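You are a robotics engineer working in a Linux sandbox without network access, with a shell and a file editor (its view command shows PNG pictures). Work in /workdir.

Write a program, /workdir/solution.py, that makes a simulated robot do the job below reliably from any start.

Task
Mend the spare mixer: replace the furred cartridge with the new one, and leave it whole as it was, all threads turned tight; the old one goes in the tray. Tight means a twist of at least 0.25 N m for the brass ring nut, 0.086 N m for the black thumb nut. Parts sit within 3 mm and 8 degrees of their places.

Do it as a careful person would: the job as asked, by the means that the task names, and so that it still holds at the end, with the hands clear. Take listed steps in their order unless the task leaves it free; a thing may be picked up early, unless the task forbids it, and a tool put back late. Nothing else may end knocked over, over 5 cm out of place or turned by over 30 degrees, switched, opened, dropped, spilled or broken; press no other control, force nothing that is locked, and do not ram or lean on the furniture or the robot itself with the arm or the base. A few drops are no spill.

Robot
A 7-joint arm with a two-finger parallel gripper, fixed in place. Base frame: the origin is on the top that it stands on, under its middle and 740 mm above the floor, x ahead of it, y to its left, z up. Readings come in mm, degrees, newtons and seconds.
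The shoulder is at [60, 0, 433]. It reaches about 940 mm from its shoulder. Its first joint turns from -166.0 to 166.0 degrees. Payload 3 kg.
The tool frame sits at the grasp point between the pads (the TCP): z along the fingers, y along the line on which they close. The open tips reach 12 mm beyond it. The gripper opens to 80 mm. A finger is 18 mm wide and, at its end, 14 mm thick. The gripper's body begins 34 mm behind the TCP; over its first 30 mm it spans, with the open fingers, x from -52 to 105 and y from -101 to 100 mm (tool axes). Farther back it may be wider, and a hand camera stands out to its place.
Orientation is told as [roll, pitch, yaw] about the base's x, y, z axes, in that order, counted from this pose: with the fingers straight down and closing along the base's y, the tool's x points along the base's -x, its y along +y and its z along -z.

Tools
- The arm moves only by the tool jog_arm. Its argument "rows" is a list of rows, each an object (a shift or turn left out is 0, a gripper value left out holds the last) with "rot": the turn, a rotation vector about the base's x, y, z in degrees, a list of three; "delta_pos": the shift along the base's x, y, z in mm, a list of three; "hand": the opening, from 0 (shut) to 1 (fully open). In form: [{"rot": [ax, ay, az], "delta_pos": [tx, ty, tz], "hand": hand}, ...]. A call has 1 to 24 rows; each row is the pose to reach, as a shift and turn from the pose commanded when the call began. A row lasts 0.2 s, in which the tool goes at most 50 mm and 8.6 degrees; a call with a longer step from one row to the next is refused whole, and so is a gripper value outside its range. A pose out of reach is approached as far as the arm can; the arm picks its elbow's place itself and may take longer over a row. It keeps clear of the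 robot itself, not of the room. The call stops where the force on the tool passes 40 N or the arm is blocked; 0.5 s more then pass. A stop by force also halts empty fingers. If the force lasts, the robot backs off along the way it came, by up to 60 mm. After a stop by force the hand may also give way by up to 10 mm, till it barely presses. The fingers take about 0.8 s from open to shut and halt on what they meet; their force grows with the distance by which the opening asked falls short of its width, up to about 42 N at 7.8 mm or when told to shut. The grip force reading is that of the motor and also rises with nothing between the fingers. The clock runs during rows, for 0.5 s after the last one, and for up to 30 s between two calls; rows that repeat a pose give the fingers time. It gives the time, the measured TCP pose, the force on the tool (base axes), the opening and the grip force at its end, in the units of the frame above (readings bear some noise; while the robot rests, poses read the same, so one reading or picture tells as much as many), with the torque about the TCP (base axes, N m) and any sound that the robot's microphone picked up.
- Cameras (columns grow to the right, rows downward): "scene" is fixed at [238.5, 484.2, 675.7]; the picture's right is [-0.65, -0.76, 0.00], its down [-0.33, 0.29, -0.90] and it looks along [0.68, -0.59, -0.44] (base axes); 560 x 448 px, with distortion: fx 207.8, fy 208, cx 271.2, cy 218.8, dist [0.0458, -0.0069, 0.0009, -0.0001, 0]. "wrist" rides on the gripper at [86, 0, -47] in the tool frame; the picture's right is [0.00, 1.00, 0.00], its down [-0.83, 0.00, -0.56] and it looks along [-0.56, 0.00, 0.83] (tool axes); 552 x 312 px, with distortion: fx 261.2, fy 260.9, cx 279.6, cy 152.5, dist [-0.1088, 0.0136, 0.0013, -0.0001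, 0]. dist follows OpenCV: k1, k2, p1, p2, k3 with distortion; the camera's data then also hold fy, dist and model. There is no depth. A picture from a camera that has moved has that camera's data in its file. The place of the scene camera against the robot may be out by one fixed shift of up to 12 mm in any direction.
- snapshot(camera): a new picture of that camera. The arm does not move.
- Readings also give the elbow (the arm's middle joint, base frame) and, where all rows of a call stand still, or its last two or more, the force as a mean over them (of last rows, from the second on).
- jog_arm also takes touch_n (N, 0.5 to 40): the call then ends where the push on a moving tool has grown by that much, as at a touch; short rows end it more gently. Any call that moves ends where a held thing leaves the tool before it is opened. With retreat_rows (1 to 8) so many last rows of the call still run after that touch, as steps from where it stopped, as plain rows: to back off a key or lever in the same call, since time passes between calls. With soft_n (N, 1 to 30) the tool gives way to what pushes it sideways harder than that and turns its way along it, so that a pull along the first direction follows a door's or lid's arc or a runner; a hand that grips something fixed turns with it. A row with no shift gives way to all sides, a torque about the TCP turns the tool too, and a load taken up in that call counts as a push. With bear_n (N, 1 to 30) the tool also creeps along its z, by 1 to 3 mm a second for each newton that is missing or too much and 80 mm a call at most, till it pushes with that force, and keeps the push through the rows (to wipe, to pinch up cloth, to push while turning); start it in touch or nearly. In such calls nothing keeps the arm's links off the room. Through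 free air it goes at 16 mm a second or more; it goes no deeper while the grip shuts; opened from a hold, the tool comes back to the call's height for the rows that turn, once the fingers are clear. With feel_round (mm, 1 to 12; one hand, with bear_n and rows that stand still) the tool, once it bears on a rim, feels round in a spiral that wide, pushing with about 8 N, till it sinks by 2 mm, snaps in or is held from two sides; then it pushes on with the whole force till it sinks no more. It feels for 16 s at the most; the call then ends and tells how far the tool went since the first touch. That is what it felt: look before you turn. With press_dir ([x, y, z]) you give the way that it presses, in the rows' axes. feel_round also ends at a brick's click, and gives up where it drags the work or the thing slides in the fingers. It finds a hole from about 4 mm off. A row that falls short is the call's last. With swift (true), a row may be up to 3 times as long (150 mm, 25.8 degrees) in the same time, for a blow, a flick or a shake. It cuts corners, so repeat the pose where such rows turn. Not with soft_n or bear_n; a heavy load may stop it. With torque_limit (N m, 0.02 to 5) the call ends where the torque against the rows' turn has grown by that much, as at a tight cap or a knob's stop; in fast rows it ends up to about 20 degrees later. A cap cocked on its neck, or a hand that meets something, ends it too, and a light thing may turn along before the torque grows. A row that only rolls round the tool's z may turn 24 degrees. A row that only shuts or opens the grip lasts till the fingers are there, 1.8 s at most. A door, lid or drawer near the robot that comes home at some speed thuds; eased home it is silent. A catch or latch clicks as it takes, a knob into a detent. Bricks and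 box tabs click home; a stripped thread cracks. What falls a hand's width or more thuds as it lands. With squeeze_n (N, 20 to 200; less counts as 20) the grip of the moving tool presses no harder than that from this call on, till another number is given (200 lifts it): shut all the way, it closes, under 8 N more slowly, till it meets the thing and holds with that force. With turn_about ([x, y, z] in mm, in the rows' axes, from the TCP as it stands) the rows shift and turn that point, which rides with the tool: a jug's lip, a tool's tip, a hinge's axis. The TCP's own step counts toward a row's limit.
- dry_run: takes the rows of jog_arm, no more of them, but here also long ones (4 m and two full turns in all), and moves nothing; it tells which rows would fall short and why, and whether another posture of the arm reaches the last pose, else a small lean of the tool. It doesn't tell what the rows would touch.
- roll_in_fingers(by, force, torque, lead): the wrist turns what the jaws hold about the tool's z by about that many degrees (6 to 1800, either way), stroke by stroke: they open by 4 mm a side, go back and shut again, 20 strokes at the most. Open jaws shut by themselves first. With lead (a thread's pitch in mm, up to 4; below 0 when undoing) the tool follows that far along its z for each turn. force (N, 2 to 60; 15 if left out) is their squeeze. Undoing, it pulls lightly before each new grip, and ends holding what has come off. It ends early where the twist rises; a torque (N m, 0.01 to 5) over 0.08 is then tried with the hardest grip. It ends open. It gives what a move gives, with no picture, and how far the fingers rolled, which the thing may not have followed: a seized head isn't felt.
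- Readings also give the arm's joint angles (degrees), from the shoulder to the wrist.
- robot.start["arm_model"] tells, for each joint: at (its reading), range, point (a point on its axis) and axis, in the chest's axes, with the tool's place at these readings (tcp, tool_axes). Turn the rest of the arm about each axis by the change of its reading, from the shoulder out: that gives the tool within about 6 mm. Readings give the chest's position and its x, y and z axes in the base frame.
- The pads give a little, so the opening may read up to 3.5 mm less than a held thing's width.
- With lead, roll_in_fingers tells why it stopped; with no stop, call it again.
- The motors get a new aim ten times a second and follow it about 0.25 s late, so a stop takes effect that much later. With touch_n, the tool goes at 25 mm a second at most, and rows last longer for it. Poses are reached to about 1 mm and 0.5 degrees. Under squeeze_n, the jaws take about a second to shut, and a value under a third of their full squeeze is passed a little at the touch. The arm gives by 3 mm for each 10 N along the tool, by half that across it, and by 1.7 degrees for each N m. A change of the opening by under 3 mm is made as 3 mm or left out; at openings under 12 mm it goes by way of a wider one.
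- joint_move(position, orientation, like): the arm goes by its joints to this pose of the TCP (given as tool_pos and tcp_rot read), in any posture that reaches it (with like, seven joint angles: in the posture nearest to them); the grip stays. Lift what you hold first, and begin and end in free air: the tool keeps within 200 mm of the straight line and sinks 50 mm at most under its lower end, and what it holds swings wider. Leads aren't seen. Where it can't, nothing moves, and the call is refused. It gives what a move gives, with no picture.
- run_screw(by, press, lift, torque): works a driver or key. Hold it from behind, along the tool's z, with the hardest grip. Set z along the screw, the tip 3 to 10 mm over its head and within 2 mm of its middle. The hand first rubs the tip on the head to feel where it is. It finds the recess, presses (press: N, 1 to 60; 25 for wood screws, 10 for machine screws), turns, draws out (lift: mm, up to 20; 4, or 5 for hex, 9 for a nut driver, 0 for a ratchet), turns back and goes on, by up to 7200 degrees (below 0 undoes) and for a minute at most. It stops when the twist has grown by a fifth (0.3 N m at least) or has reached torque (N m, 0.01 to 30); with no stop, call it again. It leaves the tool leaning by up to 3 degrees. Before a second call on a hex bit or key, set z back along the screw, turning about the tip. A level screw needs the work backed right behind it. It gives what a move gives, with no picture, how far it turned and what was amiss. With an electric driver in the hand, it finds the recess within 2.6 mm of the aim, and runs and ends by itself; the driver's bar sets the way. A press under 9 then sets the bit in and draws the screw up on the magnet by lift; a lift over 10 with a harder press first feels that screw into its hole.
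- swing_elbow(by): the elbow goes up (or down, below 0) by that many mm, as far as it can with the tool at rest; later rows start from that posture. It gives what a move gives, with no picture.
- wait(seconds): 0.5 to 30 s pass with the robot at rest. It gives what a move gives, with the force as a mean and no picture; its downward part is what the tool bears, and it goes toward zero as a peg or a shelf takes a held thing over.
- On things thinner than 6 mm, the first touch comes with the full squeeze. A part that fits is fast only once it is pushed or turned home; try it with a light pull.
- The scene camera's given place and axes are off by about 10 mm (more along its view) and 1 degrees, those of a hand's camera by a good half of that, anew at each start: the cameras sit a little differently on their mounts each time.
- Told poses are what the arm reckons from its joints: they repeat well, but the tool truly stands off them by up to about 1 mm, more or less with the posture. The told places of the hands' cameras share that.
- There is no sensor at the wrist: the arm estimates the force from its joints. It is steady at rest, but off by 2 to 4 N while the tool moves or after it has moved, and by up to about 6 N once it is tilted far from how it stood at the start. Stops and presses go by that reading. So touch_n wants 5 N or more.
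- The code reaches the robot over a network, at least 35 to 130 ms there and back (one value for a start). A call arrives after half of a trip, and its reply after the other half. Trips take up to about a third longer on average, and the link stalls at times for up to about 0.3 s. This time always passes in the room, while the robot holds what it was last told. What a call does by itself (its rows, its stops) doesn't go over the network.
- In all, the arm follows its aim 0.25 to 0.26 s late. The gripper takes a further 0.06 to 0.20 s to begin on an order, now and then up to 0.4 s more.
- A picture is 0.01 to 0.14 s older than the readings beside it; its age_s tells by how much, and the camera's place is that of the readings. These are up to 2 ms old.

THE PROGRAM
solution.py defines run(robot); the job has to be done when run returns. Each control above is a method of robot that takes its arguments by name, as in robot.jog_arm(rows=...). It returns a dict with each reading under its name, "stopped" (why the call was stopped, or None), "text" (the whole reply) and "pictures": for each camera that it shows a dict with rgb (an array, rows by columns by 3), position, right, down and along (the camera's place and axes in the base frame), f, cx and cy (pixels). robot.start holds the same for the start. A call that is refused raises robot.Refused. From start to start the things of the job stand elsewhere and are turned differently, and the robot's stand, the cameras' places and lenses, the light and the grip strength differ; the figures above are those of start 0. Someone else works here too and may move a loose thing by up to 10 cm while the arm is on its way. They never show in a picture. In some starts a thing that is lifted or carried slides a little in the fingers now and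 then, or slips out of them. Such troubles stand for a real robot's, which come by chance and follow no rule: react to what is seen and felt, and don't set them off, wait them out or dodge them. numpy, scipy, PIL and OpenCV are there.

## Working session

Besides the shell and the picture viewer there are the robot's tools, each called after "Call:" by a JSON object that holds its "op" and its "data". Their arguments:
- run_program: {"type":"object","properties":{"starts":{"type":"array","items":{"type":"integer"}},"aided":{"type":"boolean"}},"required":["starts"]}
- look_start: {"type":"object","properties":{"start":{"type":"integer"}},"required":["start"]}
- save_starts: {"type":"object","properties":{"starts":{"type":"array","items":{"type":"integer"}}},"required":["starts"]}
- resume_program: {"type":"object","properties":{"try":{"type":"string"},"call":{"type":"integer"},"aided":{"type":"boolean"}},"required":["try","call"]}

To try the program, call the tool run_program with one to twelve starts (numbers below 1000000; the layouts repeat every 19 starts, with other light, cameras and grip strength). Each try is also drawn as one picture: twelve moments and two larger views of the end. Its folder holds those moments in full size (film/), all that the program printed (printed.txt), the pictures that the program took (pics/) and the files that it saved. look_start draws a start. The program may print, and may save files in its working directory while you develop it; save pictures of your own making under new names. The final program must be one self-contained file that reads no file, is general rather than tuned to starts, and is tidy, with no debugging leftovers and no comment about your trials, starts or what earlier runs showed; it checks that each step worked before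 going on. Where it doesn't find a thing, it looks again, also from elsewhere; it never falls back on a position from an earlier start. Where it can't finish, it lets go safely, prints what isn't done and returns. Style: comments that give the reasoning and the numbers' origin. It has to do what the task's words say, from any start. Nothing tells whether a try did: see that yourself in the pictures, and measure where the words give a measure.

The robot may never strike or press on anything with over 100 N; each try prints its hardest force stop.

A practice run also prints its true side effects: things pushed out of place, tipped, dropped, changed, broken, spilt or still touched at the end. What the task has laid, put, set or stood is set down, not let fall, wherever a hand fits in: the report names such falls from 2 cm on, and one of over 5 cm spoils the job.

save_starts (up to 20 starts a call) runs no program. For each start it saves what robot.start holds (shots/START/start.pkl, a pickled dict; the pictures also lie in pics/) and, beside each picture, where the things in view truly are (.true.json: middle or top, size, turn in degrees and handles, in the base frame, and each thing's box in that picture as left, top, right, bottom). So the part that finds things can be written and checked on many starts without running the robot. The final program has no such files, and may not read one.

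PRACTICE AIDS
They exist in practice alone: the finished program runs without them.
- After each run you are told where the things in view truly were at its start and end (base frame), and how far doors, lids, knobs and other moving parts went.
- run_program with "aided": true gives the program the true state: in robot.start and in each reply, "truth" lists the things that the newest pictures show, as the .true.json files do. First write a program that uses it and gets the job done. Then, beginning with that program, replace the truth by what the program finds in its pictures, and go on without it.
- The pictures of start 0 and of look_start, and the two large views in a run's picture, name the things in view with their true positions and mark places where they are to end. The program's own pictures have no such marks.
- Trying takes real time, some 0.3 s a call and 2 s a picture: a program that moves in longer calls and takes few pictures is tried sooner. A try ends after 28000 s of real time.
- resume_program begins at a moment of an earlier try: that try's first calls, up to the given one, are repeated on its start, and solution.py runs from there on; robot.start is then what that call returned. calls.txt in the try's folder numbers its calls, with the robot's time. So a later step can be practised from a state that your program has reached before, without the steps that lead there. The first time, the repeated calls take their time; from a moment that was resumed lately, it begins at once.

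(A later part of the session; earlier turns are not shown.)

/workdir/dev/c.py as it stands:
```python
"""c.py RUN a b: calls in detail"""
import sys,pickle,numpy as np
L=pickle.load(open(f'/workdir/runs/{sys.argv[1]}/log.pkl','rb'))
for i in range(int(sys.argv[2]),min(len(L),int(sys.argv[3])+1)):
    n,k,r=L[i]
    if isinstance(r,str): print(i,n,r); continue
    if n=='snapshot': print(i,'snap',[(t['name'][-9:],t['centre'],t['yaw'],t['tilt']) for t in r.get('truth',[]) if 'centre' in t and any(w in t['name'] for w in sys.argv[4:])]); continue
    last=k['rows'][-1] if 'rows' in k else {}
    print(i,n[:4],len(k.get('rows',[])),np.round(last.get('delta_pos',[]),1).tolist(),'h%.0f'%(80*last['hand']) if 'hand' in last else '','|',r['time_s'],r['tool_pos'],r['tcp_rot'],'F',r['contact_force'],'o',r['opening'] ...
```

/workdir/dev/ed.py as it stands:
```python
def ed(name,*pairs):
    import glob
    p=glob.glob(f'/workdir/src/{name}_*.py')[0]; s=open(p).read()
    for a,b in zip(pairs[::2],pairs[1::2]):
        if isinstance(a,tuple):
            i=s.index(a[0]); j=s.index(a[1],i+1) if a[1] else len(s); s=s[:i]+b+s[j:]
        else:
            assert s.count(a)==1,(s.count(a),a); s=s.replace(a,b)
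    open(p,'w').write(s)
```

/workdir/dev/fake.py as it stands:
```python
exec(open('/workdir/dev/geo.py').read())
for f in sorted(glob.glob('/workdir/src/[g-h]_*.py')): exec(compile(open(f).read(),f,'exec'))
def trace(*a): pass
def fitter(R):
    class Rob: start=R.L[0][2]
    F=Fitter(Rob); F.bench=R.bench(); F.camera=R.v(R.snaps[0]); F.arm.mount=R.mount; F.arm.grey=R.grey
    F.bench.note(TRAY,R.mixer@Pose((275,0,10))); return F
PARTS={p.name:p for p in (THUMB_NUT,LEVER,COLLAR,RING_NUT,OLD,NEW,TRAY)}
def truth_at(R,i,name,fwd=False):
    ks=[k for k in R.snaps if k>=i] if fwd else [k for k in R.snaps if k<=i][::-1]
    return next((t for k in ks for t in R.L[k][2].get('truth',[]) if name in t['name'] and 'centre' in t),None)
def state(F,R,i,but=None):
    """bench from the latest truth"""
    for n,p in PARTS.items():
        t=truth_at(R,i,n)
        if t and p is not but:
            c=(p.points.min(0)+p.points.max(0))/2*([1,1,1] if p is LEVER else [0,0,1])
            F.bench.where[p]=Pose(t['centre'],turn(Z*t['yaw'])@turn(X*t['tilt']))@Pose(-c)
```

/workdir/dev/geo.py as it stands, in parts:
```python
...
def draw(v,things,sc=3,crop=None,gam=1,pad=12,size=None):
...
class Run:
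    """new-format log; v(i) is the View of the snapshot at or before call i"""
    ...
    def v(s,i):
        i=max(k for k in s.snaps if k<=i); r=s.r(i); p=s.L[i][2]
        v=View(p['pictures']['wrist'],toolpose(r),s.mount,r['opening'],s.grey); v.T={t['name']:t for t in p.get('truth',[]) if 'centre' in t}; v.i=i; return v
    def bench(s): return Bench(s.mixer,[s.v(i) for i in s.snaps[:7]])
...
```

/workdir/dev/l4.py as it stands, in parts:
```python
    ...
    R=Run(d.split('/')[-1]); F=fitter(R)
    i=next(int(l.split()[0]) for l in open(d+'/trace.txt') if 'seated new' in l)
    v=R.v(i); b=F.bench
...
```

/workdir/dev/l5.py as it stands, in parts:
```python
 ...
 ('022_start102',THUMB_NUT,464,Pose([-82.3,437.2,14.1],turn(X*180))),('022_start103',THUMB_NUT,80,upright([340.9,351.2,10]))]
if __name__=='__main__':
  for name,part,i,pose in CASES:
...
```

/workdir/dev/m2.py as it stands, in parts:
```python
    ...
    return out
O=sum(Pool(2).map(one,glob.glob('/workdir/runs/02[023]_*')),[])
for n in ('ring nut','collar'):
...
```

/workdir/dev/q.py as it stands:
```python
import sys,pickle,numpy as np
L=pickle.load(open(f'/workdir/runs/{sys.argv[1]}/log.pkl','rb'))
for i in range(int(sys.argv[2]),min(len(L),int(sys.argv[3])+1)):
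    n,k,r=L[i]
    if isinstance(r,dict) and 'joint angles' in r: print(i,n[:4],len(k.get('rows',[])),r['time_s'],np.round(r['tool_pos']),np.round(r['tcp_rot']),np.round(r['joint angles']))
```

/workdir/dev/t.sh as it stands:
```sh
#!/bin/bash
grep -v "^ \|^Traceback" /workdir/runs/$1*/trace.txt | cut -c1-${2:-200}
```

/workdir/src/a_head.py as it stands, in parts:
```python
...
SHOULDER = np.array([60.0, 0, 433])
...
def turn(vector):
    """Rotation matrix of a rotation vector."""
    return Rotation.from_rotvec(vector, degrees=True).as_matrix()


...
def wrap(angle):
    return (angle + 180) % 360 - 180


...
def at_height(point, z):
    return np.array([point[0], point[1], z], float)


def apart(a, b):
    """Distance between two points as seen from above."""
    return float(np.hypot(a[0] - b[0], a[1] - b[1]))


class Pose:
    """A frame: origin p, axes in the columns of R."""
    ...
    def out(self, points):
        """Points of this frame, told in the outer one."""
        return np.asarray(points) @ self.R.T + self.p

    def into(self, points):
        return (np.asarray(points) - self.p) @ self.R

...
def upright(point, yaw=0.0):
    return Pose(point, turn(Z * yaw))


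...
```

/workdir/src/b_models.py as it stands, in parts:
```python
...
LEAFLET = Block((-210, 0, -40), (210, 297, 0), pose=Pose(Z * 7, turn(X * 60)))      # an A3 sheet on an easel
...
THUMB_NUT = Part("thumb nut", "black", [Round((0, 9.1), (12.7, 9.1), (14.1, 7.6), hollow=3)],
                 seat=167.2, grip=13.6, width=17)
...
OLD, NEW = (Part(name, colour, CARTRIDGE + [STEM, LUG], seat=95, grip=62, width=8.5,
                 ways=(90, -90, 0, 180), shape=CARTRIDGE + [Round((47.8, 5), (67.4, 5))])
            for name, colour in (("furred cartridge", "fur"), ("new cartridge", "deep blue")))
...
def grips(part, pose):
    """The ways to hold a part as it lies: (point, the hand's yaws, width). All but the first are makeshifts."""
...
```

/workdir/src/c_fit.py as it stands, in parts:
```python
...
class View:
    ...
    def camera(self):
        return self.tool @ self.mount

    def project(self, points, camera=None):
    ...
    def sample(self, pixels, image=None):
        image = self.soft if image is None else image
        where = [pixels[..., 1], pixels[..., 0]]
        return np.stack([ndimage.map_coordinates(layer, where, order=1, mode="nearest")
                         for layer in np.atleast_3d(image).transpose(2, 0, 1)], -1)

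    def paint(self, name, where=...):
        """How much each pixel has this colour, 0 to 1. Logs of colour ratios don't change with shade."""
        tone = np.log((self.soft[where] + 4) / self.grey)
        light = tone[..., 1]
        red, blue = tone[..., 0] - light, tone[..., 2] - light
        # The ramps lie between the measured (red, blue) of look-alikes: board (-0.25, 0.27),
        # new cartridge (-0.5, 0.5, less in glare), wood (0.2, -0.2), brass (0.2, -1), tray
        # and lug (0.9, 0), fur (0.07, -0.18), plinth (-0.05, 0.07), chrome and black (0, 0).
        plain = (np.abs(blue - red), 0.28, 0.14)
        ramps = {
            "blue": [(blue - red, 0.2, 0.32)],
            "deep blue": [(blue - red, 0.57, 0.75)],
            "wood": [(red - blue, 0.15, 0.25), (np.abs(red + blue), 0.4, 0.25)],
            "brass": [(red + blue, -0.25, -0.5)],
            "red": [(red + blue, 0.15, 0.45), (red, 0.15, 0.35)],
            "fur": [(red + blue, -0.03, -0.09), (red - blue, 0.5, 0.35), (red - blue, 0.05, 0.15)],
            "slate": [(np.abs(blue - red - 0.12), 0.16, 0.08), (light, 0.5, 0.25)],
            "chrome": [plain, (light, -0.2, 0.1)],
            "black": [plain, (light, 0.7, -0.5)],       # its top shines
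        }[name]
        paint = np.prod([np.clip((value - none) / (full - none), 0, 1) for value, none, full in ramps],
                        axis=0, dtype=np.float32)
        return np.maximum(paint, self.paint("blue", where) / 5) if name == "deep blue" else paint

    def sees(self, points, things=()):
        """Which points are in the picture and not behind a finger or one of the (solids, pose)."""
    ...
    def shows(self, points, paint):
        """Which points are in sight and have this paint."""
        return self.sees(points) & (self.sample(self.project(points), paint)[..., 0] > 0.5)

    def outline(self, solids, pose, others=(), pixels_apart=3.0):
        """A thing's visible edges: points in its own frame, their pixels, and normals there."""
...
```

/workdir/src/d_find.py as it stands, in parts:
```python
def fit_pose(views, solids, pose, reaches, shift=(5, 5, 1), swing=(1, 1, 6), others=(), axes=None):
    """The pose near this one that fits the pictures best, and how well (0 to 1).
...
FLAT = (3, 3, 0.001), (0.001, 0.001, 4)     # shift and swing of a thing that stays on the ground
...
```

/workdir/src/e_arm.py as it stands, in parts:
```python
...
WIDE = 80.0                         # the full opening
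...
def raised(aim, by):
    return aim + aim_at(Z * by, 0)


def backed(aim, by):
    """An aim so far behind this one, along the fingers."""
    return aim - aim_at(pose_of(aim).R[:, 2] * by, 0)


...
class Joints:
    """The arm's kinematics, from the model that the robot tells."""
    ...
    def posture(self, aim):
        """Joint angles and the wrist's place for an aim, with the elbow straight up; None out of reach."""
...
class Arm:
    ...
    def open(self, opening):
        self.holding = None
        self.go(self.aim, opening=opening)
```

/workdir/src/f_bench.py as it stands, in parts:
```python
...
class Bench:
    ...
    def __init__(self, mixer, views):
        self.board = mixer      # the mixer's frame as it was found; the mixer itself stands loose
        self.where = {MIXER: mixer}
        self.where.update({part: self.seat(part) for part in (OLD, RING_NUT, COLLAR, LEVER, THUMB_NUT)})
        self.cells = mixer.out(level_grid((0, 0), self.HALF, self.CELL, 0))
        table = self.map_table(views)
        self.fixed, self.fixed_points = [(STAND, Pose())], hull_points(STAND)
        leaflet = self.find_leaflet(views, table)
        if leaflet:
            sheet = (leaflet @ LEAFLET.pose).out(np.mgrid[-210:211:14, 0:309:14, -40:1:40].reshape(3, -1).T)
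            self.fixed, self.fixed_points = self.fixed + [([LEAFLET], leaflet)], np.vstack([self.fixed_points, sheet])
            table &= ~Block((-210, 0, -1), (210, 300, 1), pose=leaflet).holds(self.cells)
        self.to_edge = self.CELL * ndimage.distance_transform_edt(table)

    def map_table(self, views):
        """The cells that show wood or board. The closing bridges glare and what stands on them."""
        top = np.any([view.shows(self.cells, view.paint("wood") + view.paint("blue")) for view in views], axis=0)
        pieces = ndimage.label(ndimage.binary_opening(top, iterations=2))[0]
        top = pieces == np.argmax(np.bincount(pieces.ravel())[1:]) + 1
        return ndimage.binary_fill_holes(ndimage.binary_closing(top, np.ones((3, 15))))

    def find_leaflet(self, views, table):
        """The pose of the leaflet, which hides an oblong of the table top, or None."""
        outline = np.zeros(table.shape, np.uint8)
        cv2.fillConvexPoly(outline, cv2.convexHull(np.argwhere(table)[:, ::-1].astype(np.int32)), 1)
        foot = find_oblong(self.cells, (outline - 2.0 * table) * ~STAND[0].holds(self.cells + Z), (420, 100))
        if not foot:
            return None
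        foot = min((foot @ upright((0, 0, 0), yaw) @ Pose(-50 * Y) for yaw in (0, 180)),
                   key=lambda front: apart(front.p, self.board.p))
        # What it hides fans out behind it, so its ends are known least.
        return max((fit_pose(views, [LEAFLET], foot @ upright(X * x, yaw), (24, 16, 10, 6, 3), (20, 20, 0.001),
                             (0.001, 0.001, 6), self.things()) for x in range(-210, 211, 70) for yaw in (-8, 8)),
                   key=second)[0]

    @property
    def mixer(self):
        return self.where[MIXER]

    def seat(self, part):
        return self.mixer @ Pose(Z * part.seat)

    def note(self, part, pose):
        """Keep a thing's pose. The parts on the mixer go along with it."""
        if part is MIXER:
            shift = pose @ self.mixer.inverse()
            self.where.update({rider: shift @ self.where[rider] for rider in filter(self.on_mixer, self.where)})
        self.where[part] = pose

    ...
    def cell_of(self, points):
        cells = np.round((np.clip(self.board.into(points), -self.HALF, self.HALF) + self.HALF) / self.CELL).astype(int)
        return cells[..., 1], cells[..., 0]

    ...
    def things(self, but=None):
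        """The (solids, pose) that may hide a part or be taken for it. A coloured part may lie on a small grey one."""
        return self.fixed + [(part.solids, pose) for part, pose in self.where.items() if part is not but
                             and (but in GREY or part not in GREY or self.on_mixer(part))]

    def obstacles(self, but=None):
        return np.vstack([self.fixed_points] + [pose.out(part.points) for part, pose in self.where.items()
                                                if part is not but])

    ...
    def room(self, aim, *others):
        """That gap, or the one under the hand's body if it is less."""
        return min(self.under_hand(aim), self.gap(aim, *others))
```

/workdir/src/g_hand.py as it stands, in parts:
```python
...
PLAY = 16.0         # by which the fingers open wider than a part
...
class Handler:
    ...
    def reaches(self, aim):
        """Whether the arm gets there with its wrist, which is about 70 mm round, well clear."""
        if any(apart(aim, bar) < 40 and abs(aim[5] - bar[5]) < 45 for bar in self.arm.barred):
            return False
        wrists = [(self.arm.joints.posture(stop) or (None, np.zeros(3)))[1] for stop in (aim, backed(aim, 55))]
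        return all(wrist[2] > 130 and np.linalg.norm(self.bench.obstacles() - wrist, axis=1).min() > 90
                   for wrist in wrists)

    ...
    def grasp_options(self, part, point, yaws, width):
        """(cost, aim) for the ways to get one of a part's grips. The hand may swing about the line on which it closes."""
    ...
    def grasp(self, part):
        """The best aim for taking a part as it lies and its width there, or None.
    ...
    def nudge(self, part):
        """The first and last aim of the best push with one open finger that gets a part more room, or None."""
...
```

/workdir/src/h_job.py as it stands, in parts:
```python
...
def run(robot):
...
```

View /workdir/v/a.png

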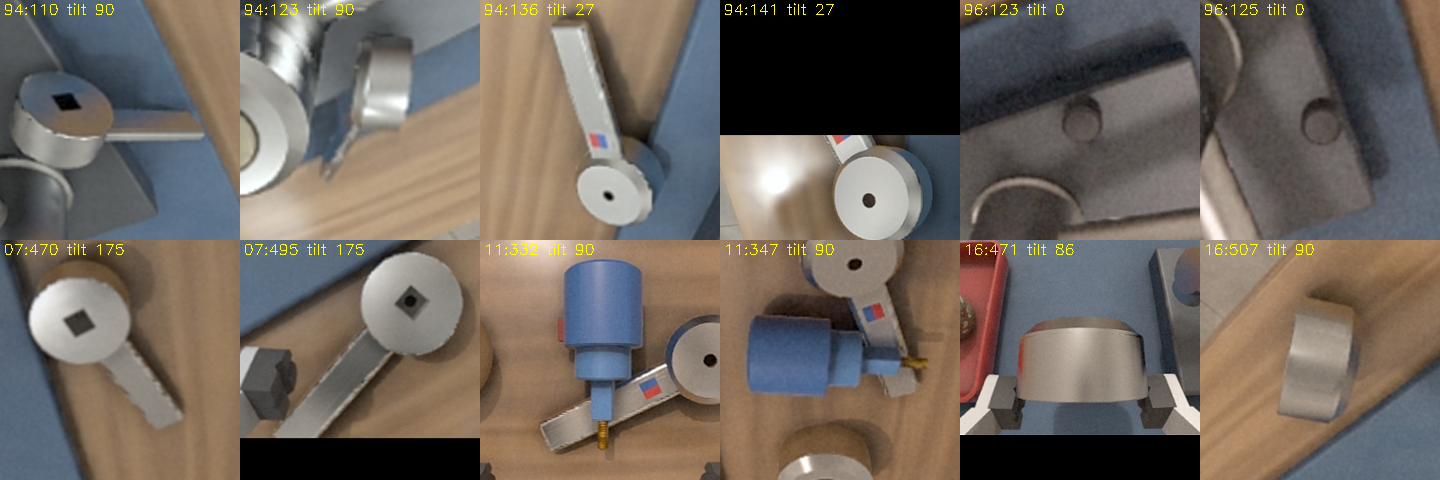

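```bash
cd /workdir && python dev/q.py 024_start116 414 418; python dev/c.py 024_start116 414 418;  python dev/c.py 024_start107 437 441; cat > /tmp/m4.py <<'EOF'
exec(open('/workdir/dev/fake.py').read())
R=Run('024_start116'); print([(i,truth_at(R,i,'collar')['tilt']) for i in (441,446,471,498,507,526,555,577)])
for name,part,i,pose in [('024_start96',THUMB_NUT,125,upright([240.1,469.9,34.6])),('024_start111',NEW,347,Pose([105.9,439.8,17.3],turn(Z*174)@turn(Y*90)))]:
    R=Run(name); F=fitter(R); state(F,R,i,part); B=F.bench; B.note(part,pose); ob=B.obstacles(part)
    print(name,B.mixer.into(pose.p).round(),'reach',apart(pose.p,SHOULDER),'leaflet',B.fixed[-1][1].p,B.fixed[-1][1].yaw)
    for point,yaws,width in grips(part,pose):
        O=sorted(F.grasp_options(part,point,yaws,width),key=first); print('  grip',width,len(O))
        for c,aim in O[:4]:
            way=((backed(aim,25),width+PLAY),(backed(aim,55),WIDE),(raised(backed(aim,55),40),WIDE))
            print('     ',round(c),aim.round(),[round(B.room(s,ob,o)) for s,o in way],F.reaches(aim),F.arm.joints.posture(aim) is not None)
    print('  ->',F.grasp(part),F.nudge(part))
EOF
python /tmp/m4.py; dev/t.sh 023_start96 150 | grep -A12 -m1 "INJECT thumb" | grep -v "sight\|hole\|ground"
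```

```text
414 jog_ 24 787.3 [145. 366. 120.] [ -1. -22. 151.] [ 10.  36.  40. 155. -52.   1. -54.]
415 jog_ 9 789.7 [287. 330.  63.] [  0. -28. 150.] [-16.  56.  44. 141. -49.  19. -81.]
416 join 0 791.7 [268. 291.  25.] [ -0. -28. 154.] [  -0.   50.   32.  147.  -14.    7. -115.]
417 jog_ 1 793.0 [268. 291.  25.] [ -0. -28. 154.] [   0.   50.   32.  147.  -14.    7. -114.]
418 jog_ 4 794.4 [289. 280.  70.] [ -0. -28. 154.] [  -9.   42.   39.  150.  -13.   14. -115.]
414 jog_ 24 [-40.5, -276.2, 57.2]  | 787.3 [144.6, 365.6, 119.6] [-1.4, -22.4, 151.0] F [1.0, 1.0, -1.1] o 52.4 31.8  
415 jog_ 9 [142.4, -35.1, -55.6]  | 789.7 [287.1, 330.5, 63.3] [0.3, -27.9, 149.6] F [-0.4, -1.4, -0.7] o 52.4 31.7  
416 join 0 []  | 791.7 [268.4, 291.4, 25.4] [-0.3, -28.2, 154.1] F [2.4, 0.8, -1.6] o 4.1 0.1  n the tool passed its limit at 64 N (
417 jog_ 1 [0.0, 0.0, 0.0] h68 | 793.0 [268.2, 291.4, 25.2] [-0.2, -28.1, 154.1] F [1.7, 1.2, -1.7] o 68.3 0.1  
418 jog_ 4 [21.1, -10.6, 44.1]  | 794.4 [289.3, 280.4, 69.5] [-0.3, -28.0, 154.1] F [0.9, 0.7, -0.6] o 68.3 0.1  
437 jog_ 1 [8.1, -4.5, -11.7] h80 | 805.4 [144.8, 528.4, 47.1] [-0.1, 38.9, 150.2] F [-1.0, 0.3, -0.7] o 79.9 0.0  
438 snap []
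439 jog_ 1 [5.3, -3.3, -7.8] h55 | 806.8 [150.1, 525.2, 39.1] [-0.1, 38.9, 150.2] F [-1.7, 0.9, 0.5] o 55.9 0.0  
440 jog_ 8 [16.4, -9.4, -23.3]  | 809.2 [163.3, 518.2, 20.4] [-0.3, 38.9, 150.2] F [-0.4, 1.2, 0.8] o 55.9 0.1  row 8: the force on the tool changed 
441 jog_ 2 [3.0, -2.5, -4.4]  | 810.4 [163.1, 517.9, 20.1] [-0.7, 39.1, 149.8] F [-0.9, -0.6, -0.4] o 55.9 0.1  row 2: the force on the tool changed 
[(441, 100), (446, 100), (471, 86), (498, 97), (507, 90), (526, 174), (555, 90), (577, 24)]
024_start96 [50. 50. 35.] reach 503.2315769106704 leaflet [ 1.06987832e+02  5.48643784e+02 -1.94801809e-06] 89.19141080796997
  grip 17 9
      1 [240. 470.  51.  -0. -24.   0.] [11, 29, 31] False False
      2 [240. 470.  50.  -0. -18.   0.] [6, 19, 26] False False
      4 [240. 470.  51.  -0. -21.   0.] [8, 24, 28] False False
      5 [240. 470.  51.  -0. -27.   0.] [15, 33, 33] False False
  -> None None
024_start111 [ 70. 134.  17.] reach 442.1887040619649 leaflet [-3.13920421e+02  8.24897009e+02  2.14582911e-08] -39.058066908464326
  grip 8.5 0
  grip 34.6 0
  -> None None
```

```bash
cd /workdir && cat > dev/m5.py <<'EOF'
exec(open('/workdir/dev/fake.py').read())
from multiprocessing import Pool
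def one(run):
    R=Run(run.split('/')[-1]); B=R.bench(); t=truth_at(R,0,'leaflet',True)
    sv=[l.split()[0] for l in open(R.dir+'/trace.txt') if ' survey ' in l][0]
    if len(B.fixed)<2: return run[-12:],'none',t and t['centre']
    L=B.fixed[-1][1]; c=L.out([0,96,133])
    return run[-12:],round(apart(c,t['centre'])),round(wrap(L.yaw-t['yaw'])),R.snaps.index(int(sv))
if __name__=='__main__':
  O=Pool(2).map(one,sorted(glob.glob('/workdir/runs/'+sys.argv[1]))); print(len(O),[o for o in O if o[1]=='none' or o[1]>15 or o[3]!=6])
EOF
python dev/m5.py '02[01234]_*'
```

```text
60 [('/021_start91', 406, 55, 6), ('/022_start99', 209, 1, 6), ('024_start111', 472, -111, 6), ('024_start112', 389, -142, 6)]
```

```bash
cd /workdir && cat > dev/m6.py <<'EOF'
exec(open('/workdir/dev/fake.py').read())
ims=[]
for run in sys.argv[1:]:
    R=Run(run); B=R.bench(); V=[R.v(i) for i in R.snaps[:7]]; t=truth_at(R,0,'leaflet',True)
    T=upright(at_height(t['centre'],0),t['yaw'])@Pose((0,-96,0)); L=B.fixed[-1][1]; B.fixed=B.fixed[:1]
    sc=lambda P:(round(fit_pose(V,[LEAFLET],P,(6,3),*FLAT,B.things())[1],2),sum(len(v.outline([LEAFLET],P,B.things())[0]) for v in V))
    print(run,'true',sc(T),'found',sc(L))
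    tab=B.map_table(V); im=cv2.resize(np.dstack([tab*200]*3).astype('u1'),None,fx=2.58,fy=2.58,interpolation=0)
    for P,c in ((T,(0,255,0)),(L,(0,0,255))):
        q=np.array(B.cell_of(P.out([(-210,0,0),(210,0,0),(210,190,0),(-210,190,0)])))[::-1].T*2.58; cv2.polylines(im,[q.astype('i4')],1,c)
    ims.append(np.hstack([im[:312],draw(V[0],[([LEAFLET],L)],1),draw(V[1],[([LEAFLET],L)],1)]))
cv2.imwrite('/workdir/v/a.png',np.vstack(ims))
EOF
python dev/m6.py 021_start91 022_start99 024_start111 024_start112
```

```text
021_start91 true (0.86, 419) found (0.34, 59)
022_start99 true (0.74, 357) found (0.76, 318)
024_start111 true (0.84, 430) found (0.2, 21)
024_start112 true (0.84, 610) found (0.33, 90)
```

View /workdir/v/a.png

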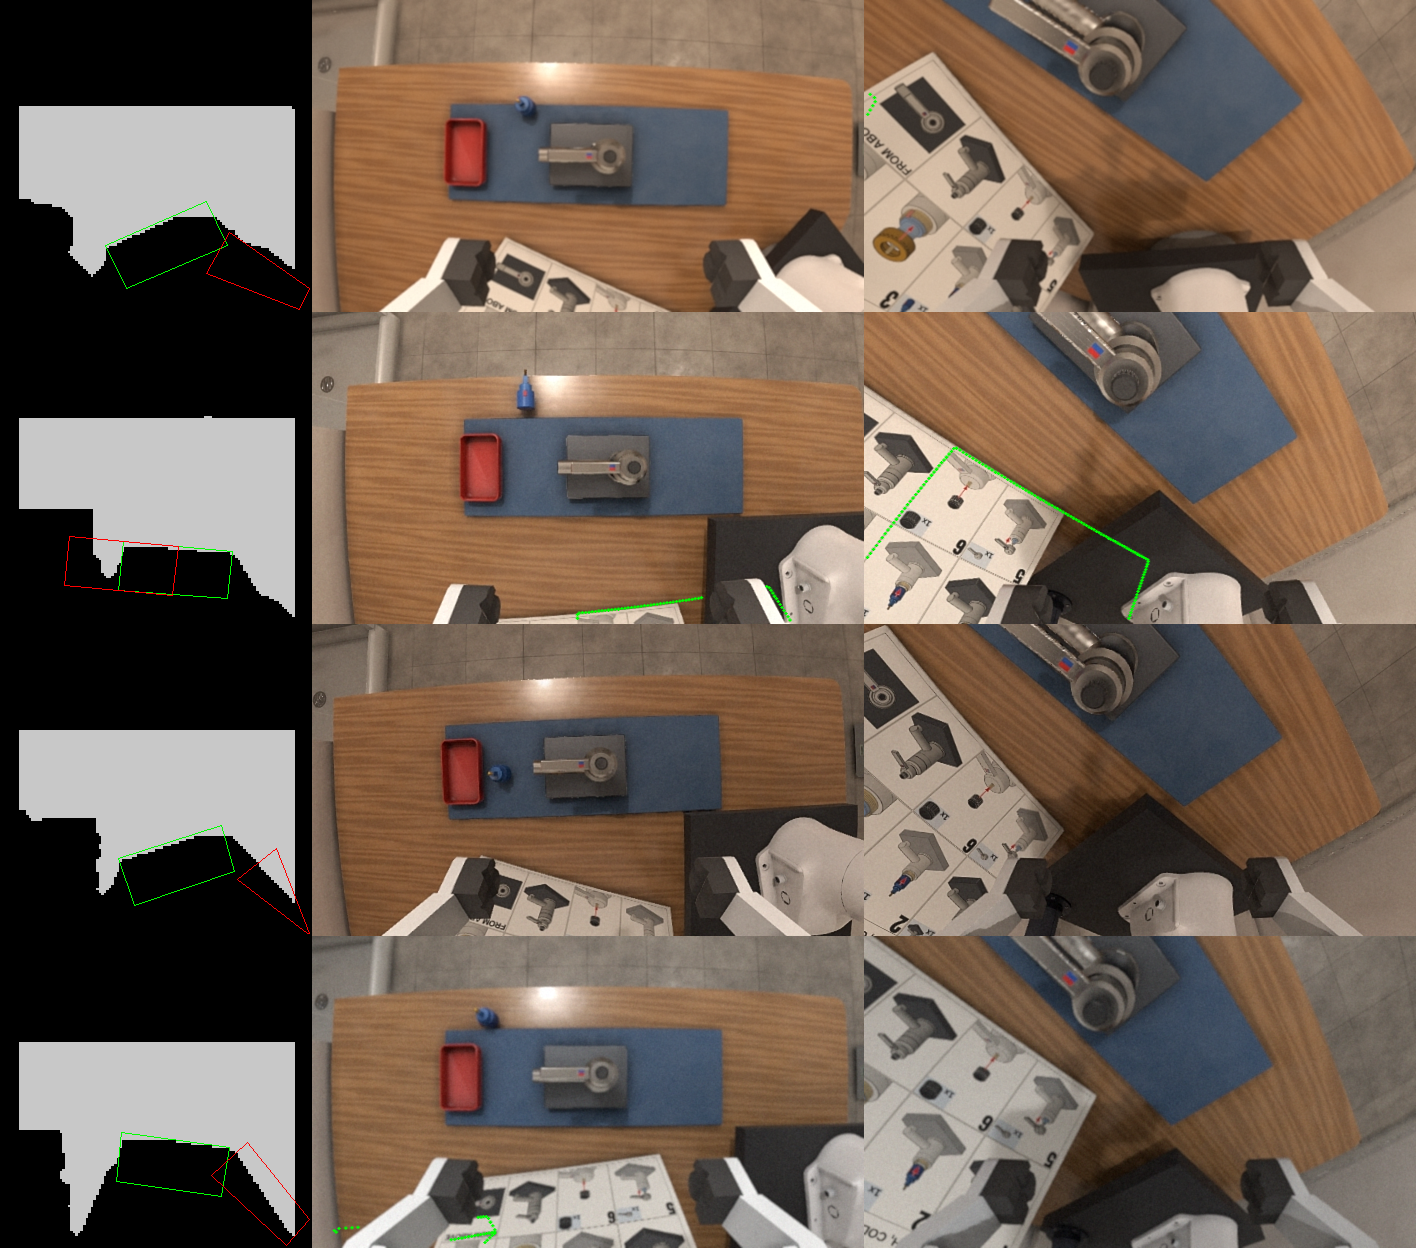

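```bash
cd /workdir && cat > /tmp/m7.py <<'EOF'
exec(open('/workdir/dev/fake.py').read())
A=[]
for run in sorted(glob.glob('/workdir/runs/02[14]_*')):
    R=Run(run.split('/')[-1]); V=[R.v(i) for i in R.snaps[:7]]; t=truth_at(R,0,'leaflet',True)
    T=upright(at_height(t['centre'],0),t['yaw'])@Pose((0,-96,0)); row=[]
    for P,q in (((T@LEAFLET.pose).out(np.mgrid[-200:201:10,10:290:10,0:1].reshape(3,-1).T),60),(R.mixer.out(np.mgrid[-300:301:10,-180:-110:10,0:1].reshape(3,-1).T),50),(R.mixer.out(np.mgrid[-300:301:10,-330:-230:10,0:1].reshape(3,-1).T),50)):
        c=np.log((np.vstack([v.sample(v.project(P))[v.sees(P)] for v in V])+4)/R.grey)
        row+=[np.percentile(c[:,1],q),np.median(c[:,2]-c[:,0])]
    A.append(row)
print(np.percentile(A,[0,10,50,90,100],axis=0).round(2))
EOF
python /tmp/m7.py
```

```text
[[ 0.57  0.02  0.19 -0.46  0.16 -0.08]
 [ 0.67  0.03  0.25 -0.45  0.23 -0.07]
 [ 0.73  0.04  0.32 -0.43  0.29 -0.07]
 [ 0.81  0.05  0.37 -0.41  0.32 -0.06]
 [ 0.87  0.05  0.38 -0.4   0.35 -0.04]]
```

```bash
cd /workdir && cat > /tmp/e1.py <<'EOF'
import sys; sys.path.insert(0,'/workdir/dev')
from ed import ed
ed('c','''            "chrome": [plain''','''            "paper": [plain, (light, 0.35, 0.55)],
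            "chrome": [plain''')
ed('f','self.find_leaflet(views, table)','self.find_leaflet(views)',
('    def find_leaflet','    @property\n    def mixer'),'''    def find_leaflet(self, views):
        """The leaflet's pose, or None: where its slanted sheet shows most paper and least else."""
        sheet = LEAFLET.pose.out(np.mgrid[-200:201:20, 10:297:40, 0:1].reshape(3, -1).T)
        levels = {z: self.cells + z * Z for z in set(sheet[:, 2])}
        votes = {z: sum(view.sees(level) * np.where(view.shows(level, view.paint("paper")), 1, -0.5) for view in views)
                 for z, level in levels.items()}
        guesses = []
        for yaw in range(0, 360, 3):
            steps = np.round(upright((0, 0, 0), yaw).out(sheet) / self.CELL).astype(int)
            match = sum(np.roll(votes[z], (-y, -x), (0, 1)) for (x, y, _), z in zip(steps, sheet[:, 2]))
            guesses.append((match.max(), upright(self.cells.reshape(-1, 3)[match.argmax()], self.board.yaw + yaw)))
        pose, score = max((fit_pose(views, [LEAFLET], guess, (16, 10, 6, 3), (10, 10, 0.001), FLAT[1], self.things())
                           for _, guess in sorted(guesses, key=first)[-4:]), key=second)
        trace("leaflet", score, pose.p, pose.yaw)
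        return pose if score > 0.4 else None

''')
EOF
python /tmp/e1.py; sed -i "s/R.snaps.index(int(sv))/R.snaps.index(int(sv)),SC[-1]/; s/^def one/SC=[]\ndef trace(*a): SC.append(round(a[1],2))\ndef one/; s/o\[3\]!=6\])/o[3]!=6],sorted(o[4] for o in O if len(o)>4)[:8])/" dev/m5.py; time python dev/m5.py '0[12][901234]_*' 2>&1 | tail -3; time python dev/m5.py '02[01234]_*'
```

```text
    raise self._value
KeyError: 0
60 [('/020_start68', 'none', [60.0, 449.0, 133.0]), ('/020_start69', 'none', [-105.0, 557.0, 133.0]), ('/020_start70', 'none', [192.0, 702.0, 133.0]), ('/020_start71', 'none', [238.0, 439.0, 133.0]), ('/020_start72', 'none', [288.0, 371.0, 133.0]), ('/020_start73', 'none', [-95.0, 455.0, 133.0]), ('/020_start74', 'none', [-44.0, 538.0, 133.0]), ('/020_start75', 'none', [-105.0, 528.0, 133.0]), ('/020_start76', 'none', [181.0, 380.0, 133.0]), ('/020_start77', 'none', [9.0, 550.0, 133.0]), ('/020_start78', 'none', [-146.0, 555.0, 133.0]), ('/020_start79', 'none', [-61.0, 491.0, 133.0]), ('/021_start80', 'none', [-163.0, 448.0, 133.0]), ('/021_start81', 'none', [-20.0, 458.0, 133.0]), ('/021_start82', 'none', [65.0, 443.0, 133.0]), ('/021_start83', 'none', [-200.0, 552.0, 133.0]), ('/021_start84', 'none', [1.0, 563.0, 133.0]), ('/021_start85', 'none', [-243.0, 429.0, 133.0]), ('/021_start86', 'none', [258.0, 314.0, 133.0]), ('/021_start87', 'none', [60.0, 449.0, 133.0]), ('/021_start88', 'none', [-105.0, 557.0, 133.0]), ('/021_start89', 'none', [192.0, 702.0, 133.0]), ('/021_start90', 'none', [238.0, 439.0, 133.0]), ('/021_start91', 'none', [288.0, 371.0, 133.0]), ('022_start100', 'none', [-20.0, 458.0, 133.0]), ('022_start101', 'none', [65.0, 443.0, 133.0]), ('022_start102', 'none', [-200.0, 552.0, 133.0]), ('022_start103', 'none', [1.0, 563.0, 133.0]), ('/022_start92',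 'none', [-95.0, 455.0, 133.0]), ('/022_start93', 'none', [-44.0, 538.0, 133.0]), ('/022_start94', 'none', [-105.0, 528.0, 133.0]), ('/022_start95', 'none', [181.0, 380.0, 133.0]), ('/022_start96', 'none', [9.0, 550.0, 133.0]), ('/022_start97', 'none', [-146.0, 555.0, 133.0]), ('/022_start98', 'none', [-61.0, 491.0, 133.0]), ('/022_start99', 'none', [-163.0, 448.0, 133.0]), ('023_start102', 'none', [-200.0, 552.0, 133.0]), ('023_start103', 'none', [1.0, 563.0, 133.0]), ('023_start104', 'none', [-243.0, 429.0, 133.0]), ('023_start105', 'none', [258.0, 314.0, 133.0]), ('023_start106', 'none', [60.0, 449.0, 133.0]), ('023_start107', 'none', [-105.0, 557.0, 133.0]), ('023_start108', 'none', [192.0, 702.0, 133.0]), ('023_start109', 'none', [238.0, 439.0, 133.0]), ('/023_start92', 'none', [-95.0, 455.0, 133.0]), ('/023_start94', 'none', [-105.0, 528.0, 133.0]), ('/023_start96', 'none', [9.0, 550.0, 133.0]), ('/023_start99', 'none', [-163.0, 448.0, 133.0]), ('024_start104', 'none', [-243.0, 429.0, 133.0]), ('024_start107', 'none', [-105.0, 557.0, 133.0]), ('024_start110', 'none', [288.0, 371.0, 133.0]), ('024_start111', 'none', [-95.0, 455.0, 133.0]), ('024_start112', 'none', [-44.0, 538.0, 133.0]), ('024_start113', 'none', [-105.0, 528.0, 133.0]), ('024_start114', 'none', [181.0, 380.0, 133.0]), ('024_start115', 'none', [9.0, 550.0, 133.0]), ('024_start116', 'none', [-146.0, 555.0, 133.0]), ('/024_start92', 'none', [-95.0, 455.0, 133.0]), ('/024_start94', 'none', [-105.0, 528.0, 133.0]), ('/024_start96', 'none', [9.0, 550.0, 133.0])] []
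real	1m11.140s
user	1m53.196s
sys	0m21.334s

real	1m4.619s
user	1m33.840s
sys	0m21.479s
```

```bash
cd /workdir && cat > /tmp/m7.py <<'EOF'
exec(open('/workdir/dev/fake.py').read())
trace=print
for run in ('024_start111','024_start112'):
    R=Run(run); B=R.bench(); t=truth_at(R,0,'leaflet',True); T=upright(at_height(t['centre'],0),t['yaw'])@Pose((0,-96,0)); print(T.p,T.yaw)
    V=[R.v(i) for i in R.snaps[:7]]; P=(T@LEAFLET.pose).out(np.mgrid[-200:201:20, 10:297:40, 0:1].reshape(3, -1).T)
    print([(v.sees(P).sum(),v.shows(P,v.paint('paper')).sum()) for v in V])
EOF
python /tmp/m7.py; grep -n '"paper"' -A2 -B2 src/c_fit.py
```

```text
leaflet 0.21457023918628693 [-1.70419271e+02  4.02482381e+02 -3.38618960e-07] -39.76354923851147
[ -3.69857444 425.33436854   0.        ] 72.0
[(np.int64(49), np.int64(41)), (np.int64(85), np.int64(59)), (np.int64(90), np.int64(56)), (np.int64(0), np.int64(0)), (np.int64(0), np.int64(0)), (np.int64(48), np.int64(38)), (np.int64(45), np.int64(33))]
leaflet 0.22105908393859863 [-6.17570032e+01  5.25256371e+02 -3.84889857e-07] -75.35886115247277
[ 51.0657346  551.36061769   0.        ] 98.00000000000001
[(np.int64(80), np.int64(64)), (np.int64(82), np.int64(58)), (np.int64(93), np.int64(55)), (np.int64(0), np.int64(0)), (np.int64(0), np.int64(0)), (np.int64(58), np.int64(33)), (np.int64(50), np.int64(30))]
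76-            "fur": [(red + blue, -0.03, -0.09), (red - blue, 0.5, 0.35), (red - blue, 0.05, 0.15)],
77-            "slate": [(np.abs(blue - red - 0.12), 0.16, 0.08), (light, 0.5, 0.25)],
78:            "paper": [plain, (light, 0.35, 0.55)],
79-            "chrome": [plain, (light, -0.2, 0.1)],
80-            "black": [plain, (light, 0.7, -0.5)],       # its top shines
```

```bash
cd /workdir && cat > /tmp/e1.py <<'EOF'
import sys; sys.path.insert(0,'/workdir/dev')
from ed import ed
ed('f',
('    def find_leaflet','        pose, score = max((fit_pose(views, [LEAFLET]'),'''    def find_leaflet(self, views):
        """The leaflet's pose, or None: where its slanted sheet covers most paper and least else in the pictures."""
        sheet = LEAFLET.pose.out(np.mgrid[-200:201:20, 10:297:40, 0:1].T[0])
        space = self.cells + sheet[:, :1, None] * Z
        rays = np.array([view.camera.p - space for view in views])
        votes = np.array([view.sees(space, self.fixed) * np.where(view.shows(space, view.paint("paper")), 1, -0.5)
                          for view in views]) / np.maximum(np.linalg.norm(rays, axis=-1), 200) ** 3
        guesses = []
        for yaw in range(0, 360, 3):
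            facing = np.maximum(0, rays @ (turn(Z * (self.board.yaw + yaw)) @ LEAFLET.pose.R[:, 2]))
            steps = np.round(upright((0, 0, 0), yaw).out(sheet) / self.CELL).astype(int)
            match = sum(np.roll(level, (-y, -x), (0, 1))
                        for level, row in zip(np.sum(votes * facing, 0), steps) for x, y, _ in row)
            guesses.append((match.max(), upright(self.cells.reshape(-1, 3)[match.argmax()], self.board.yaw + yaw)))
''')
EOF
python /tmp/e1.py; time python /tmp/m7.py | grep -v int64;  python dev/m5.py '02[01234]_*' | cut -c1-700
```

```text
leaflet 0.8438228368759155 [-2.59191024e+00  4.24286748e+02  6.67103255e-07] 71.93436326257451
[ -3.69857444 425.33436854   0.        ] 72.0
leaflet 0.5520730018615723 [4.11832683e+01 5.59736473e+02 3.91735168e-06] 97.98845883744552
[ 51.0657346  551.36061769   0.        ] 98.00000000000001
60 [('/020_start78', 53, 0, 6, 0.56), ('/023_start92', 62, 0, 6, 0.64), ('024_start113', 42, 0, 6, 0.62), ('/024_start92', 62, 0, 6, 0.63)] [0.53, 0.55, 0.56, 0.62, 0.63, 0.64, 0.67, 0.68]
real	0m4.570s
user	0m4.159s
sys	0m0.463s
```

```bash
cd /workdir && cat > /tmp/e1.py <<'EOF'
import sys; sys.path.insert(0,'/workdir/dev')
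from ed import ed
ed('f',
('        pose, score = max((fit_pose(views, [LEAFLET]','        trace("leaflet'),'''        # Its print has edges too, on which a single fit may stick.
        starts = [max(guesses, key=first)[1] @ Pose((x, y, 0)) for x in range(-60, 61, 30) for y in (-15, 0, 15)]
        pose, score = max((fit_pose(views, [LEAFLET], start, (12, 8, 5, 3), (10, 10, 0.001), FLAT[1], self.things())
                           for start in starts), key=second)
''')
EOF
python /tmp/e1.py;  python dev/m5.py '02[01234]_*' | cut -c1-700; cat > /tmp/m8.py <<'EOF'
exec(open('/workdir/dev/fake.py').read())
def fk(J,a):
    link=Pose()
    for point, axis, change in zip(J.points, J.axes, a - J.at): link = link @ Pose(point, turn(axis * change)) @ Pose(-point)
    return link@J.tool
O=[]
for run in sorted(glob.glob('/workdir/runs/02[134]_*')):
    R=Run(run.split('/')[-1]); J=Joints(R.L[0][2])
    for i,(n,k,r) in enumerate(R.L):
        if n=='joint_move' and isinstance(r,dict):
            a=np.array(R.r(i-1)['joint angles']); b=np.array(k['like']); P=np.array([fk(J,q).p for q in np.linspace(a,b,9)])
            if np.linalg.norm(P[0]-P[-1])<12: O.append((round(np.linalg.norm(P-np.linspace(P[0],P[-1],9),axis=1).max()),run[-12:],i,round(k['position'][2]),a[[1,2,4,5]].round().tolist()))
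print(len(O),np.percentile([o[0] for o in O],[25,50,75,90,95,99])); print(*sorted(O)[-12:],sep='\n')
EOF
python /tmp/m8.py
```

```text
60 [('/021_start87', 108, -1, 6, 0.67), ('023_start104', 114, 0, 6, 0.66)] [0.66, 0.67, 0.67, 0.68, 0.74, 0.75, 0.76, 0.77]
686 [ 2.    5.    9.   17.5  26.   57.05]
(47, '024_start116', 553, 68, [78.0, -43.0, -10.0, 60.0])
(50, '/023_start96', 212, 132, [53.0, 46.0, -54.0, 45.0])
(51, '024_start112', 245, 79, [71.0, -42.0, -25.0, 46.0])
(55, '023_start109', 78, 172, [29.0, 68.0, 69.0, -18.0])
(56, '/023_start94', 402, 134, [28.0, 27.0, -11.0, -13.0])
(63, '/023_start94', 426, 135, [62.0, -49.0, 37.0, 37.0])
(72, '024_start112', 122, 168, [36.0, 69.0, 66.0, -19.0])
(75, '024_start116', 416, 63, [56.0, 44.0, -49.0, 19.0])
(91, '024_start110', 398, 135, [38.0, -42.0, -128.0, -31.0])
(99, '024_start114', 418, 124, [44.0, 55.0, 14.0, -8.0])
(102, '024_start104', 479, 70, [69.0, 50.0, -17.0, 35.0])
(140, '024_start116', 376, 123, [48.0, 50.0, 11.0, -31.0])
```

```bash
cd /workdir && cat > /tmp/e1.py <<'EOF'
import sys; sys.path.insert(0,'/workdir/dev')
from ed import ed
ed('f','for x in range(-60, 61, 30) for y in (-15, 0, 15)]','for x in range(-120, 121, 30) for y in (-15, 0, 15)]')
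EOF
python /tmp/e1.py;  python dev/m5.py '02[01234]_*' | cut -c1-700; echo "print(sorted(o for o in O if o[2]<32 and o[3]>210)[-3:])" >> /tmp/m8.py; python /tmp/m8.py | tail -1
```

```text
60 [('/021_start87', 108, -1, 6, 0.67), ('023_start104', 114, 0, 6, 0.66), ('024_start104', 109, 0, 6, 0.84)] [0.66, 0.67, 0.67, 0.68, 0.74, 0.75, 0.76, 0.77]
[(24, '023_start105', 24, 215, [17.0, -59.0, 32.0, 29.0]), (25, '/021_start86', 26, 215, [18.0, -60.0, 32.0, 29.0]), (29, '024_start112', 26, 231, [22.0, -56.0, 33.0, 36.0])]
```

```bash
cd /workdir && sed -i 's/draw(V\[0\],/draw(V[2],/' dev/m6.py; python dev/m6.py 021_start87 023_start104 024_start104
```

```text
021_start87 true (0.88, 492) found (0.67, 530)
023_start104 true (0.83, 378) found (0.66, 463)
024_start104 true (0.84, 379) found (0.84, 307)
```

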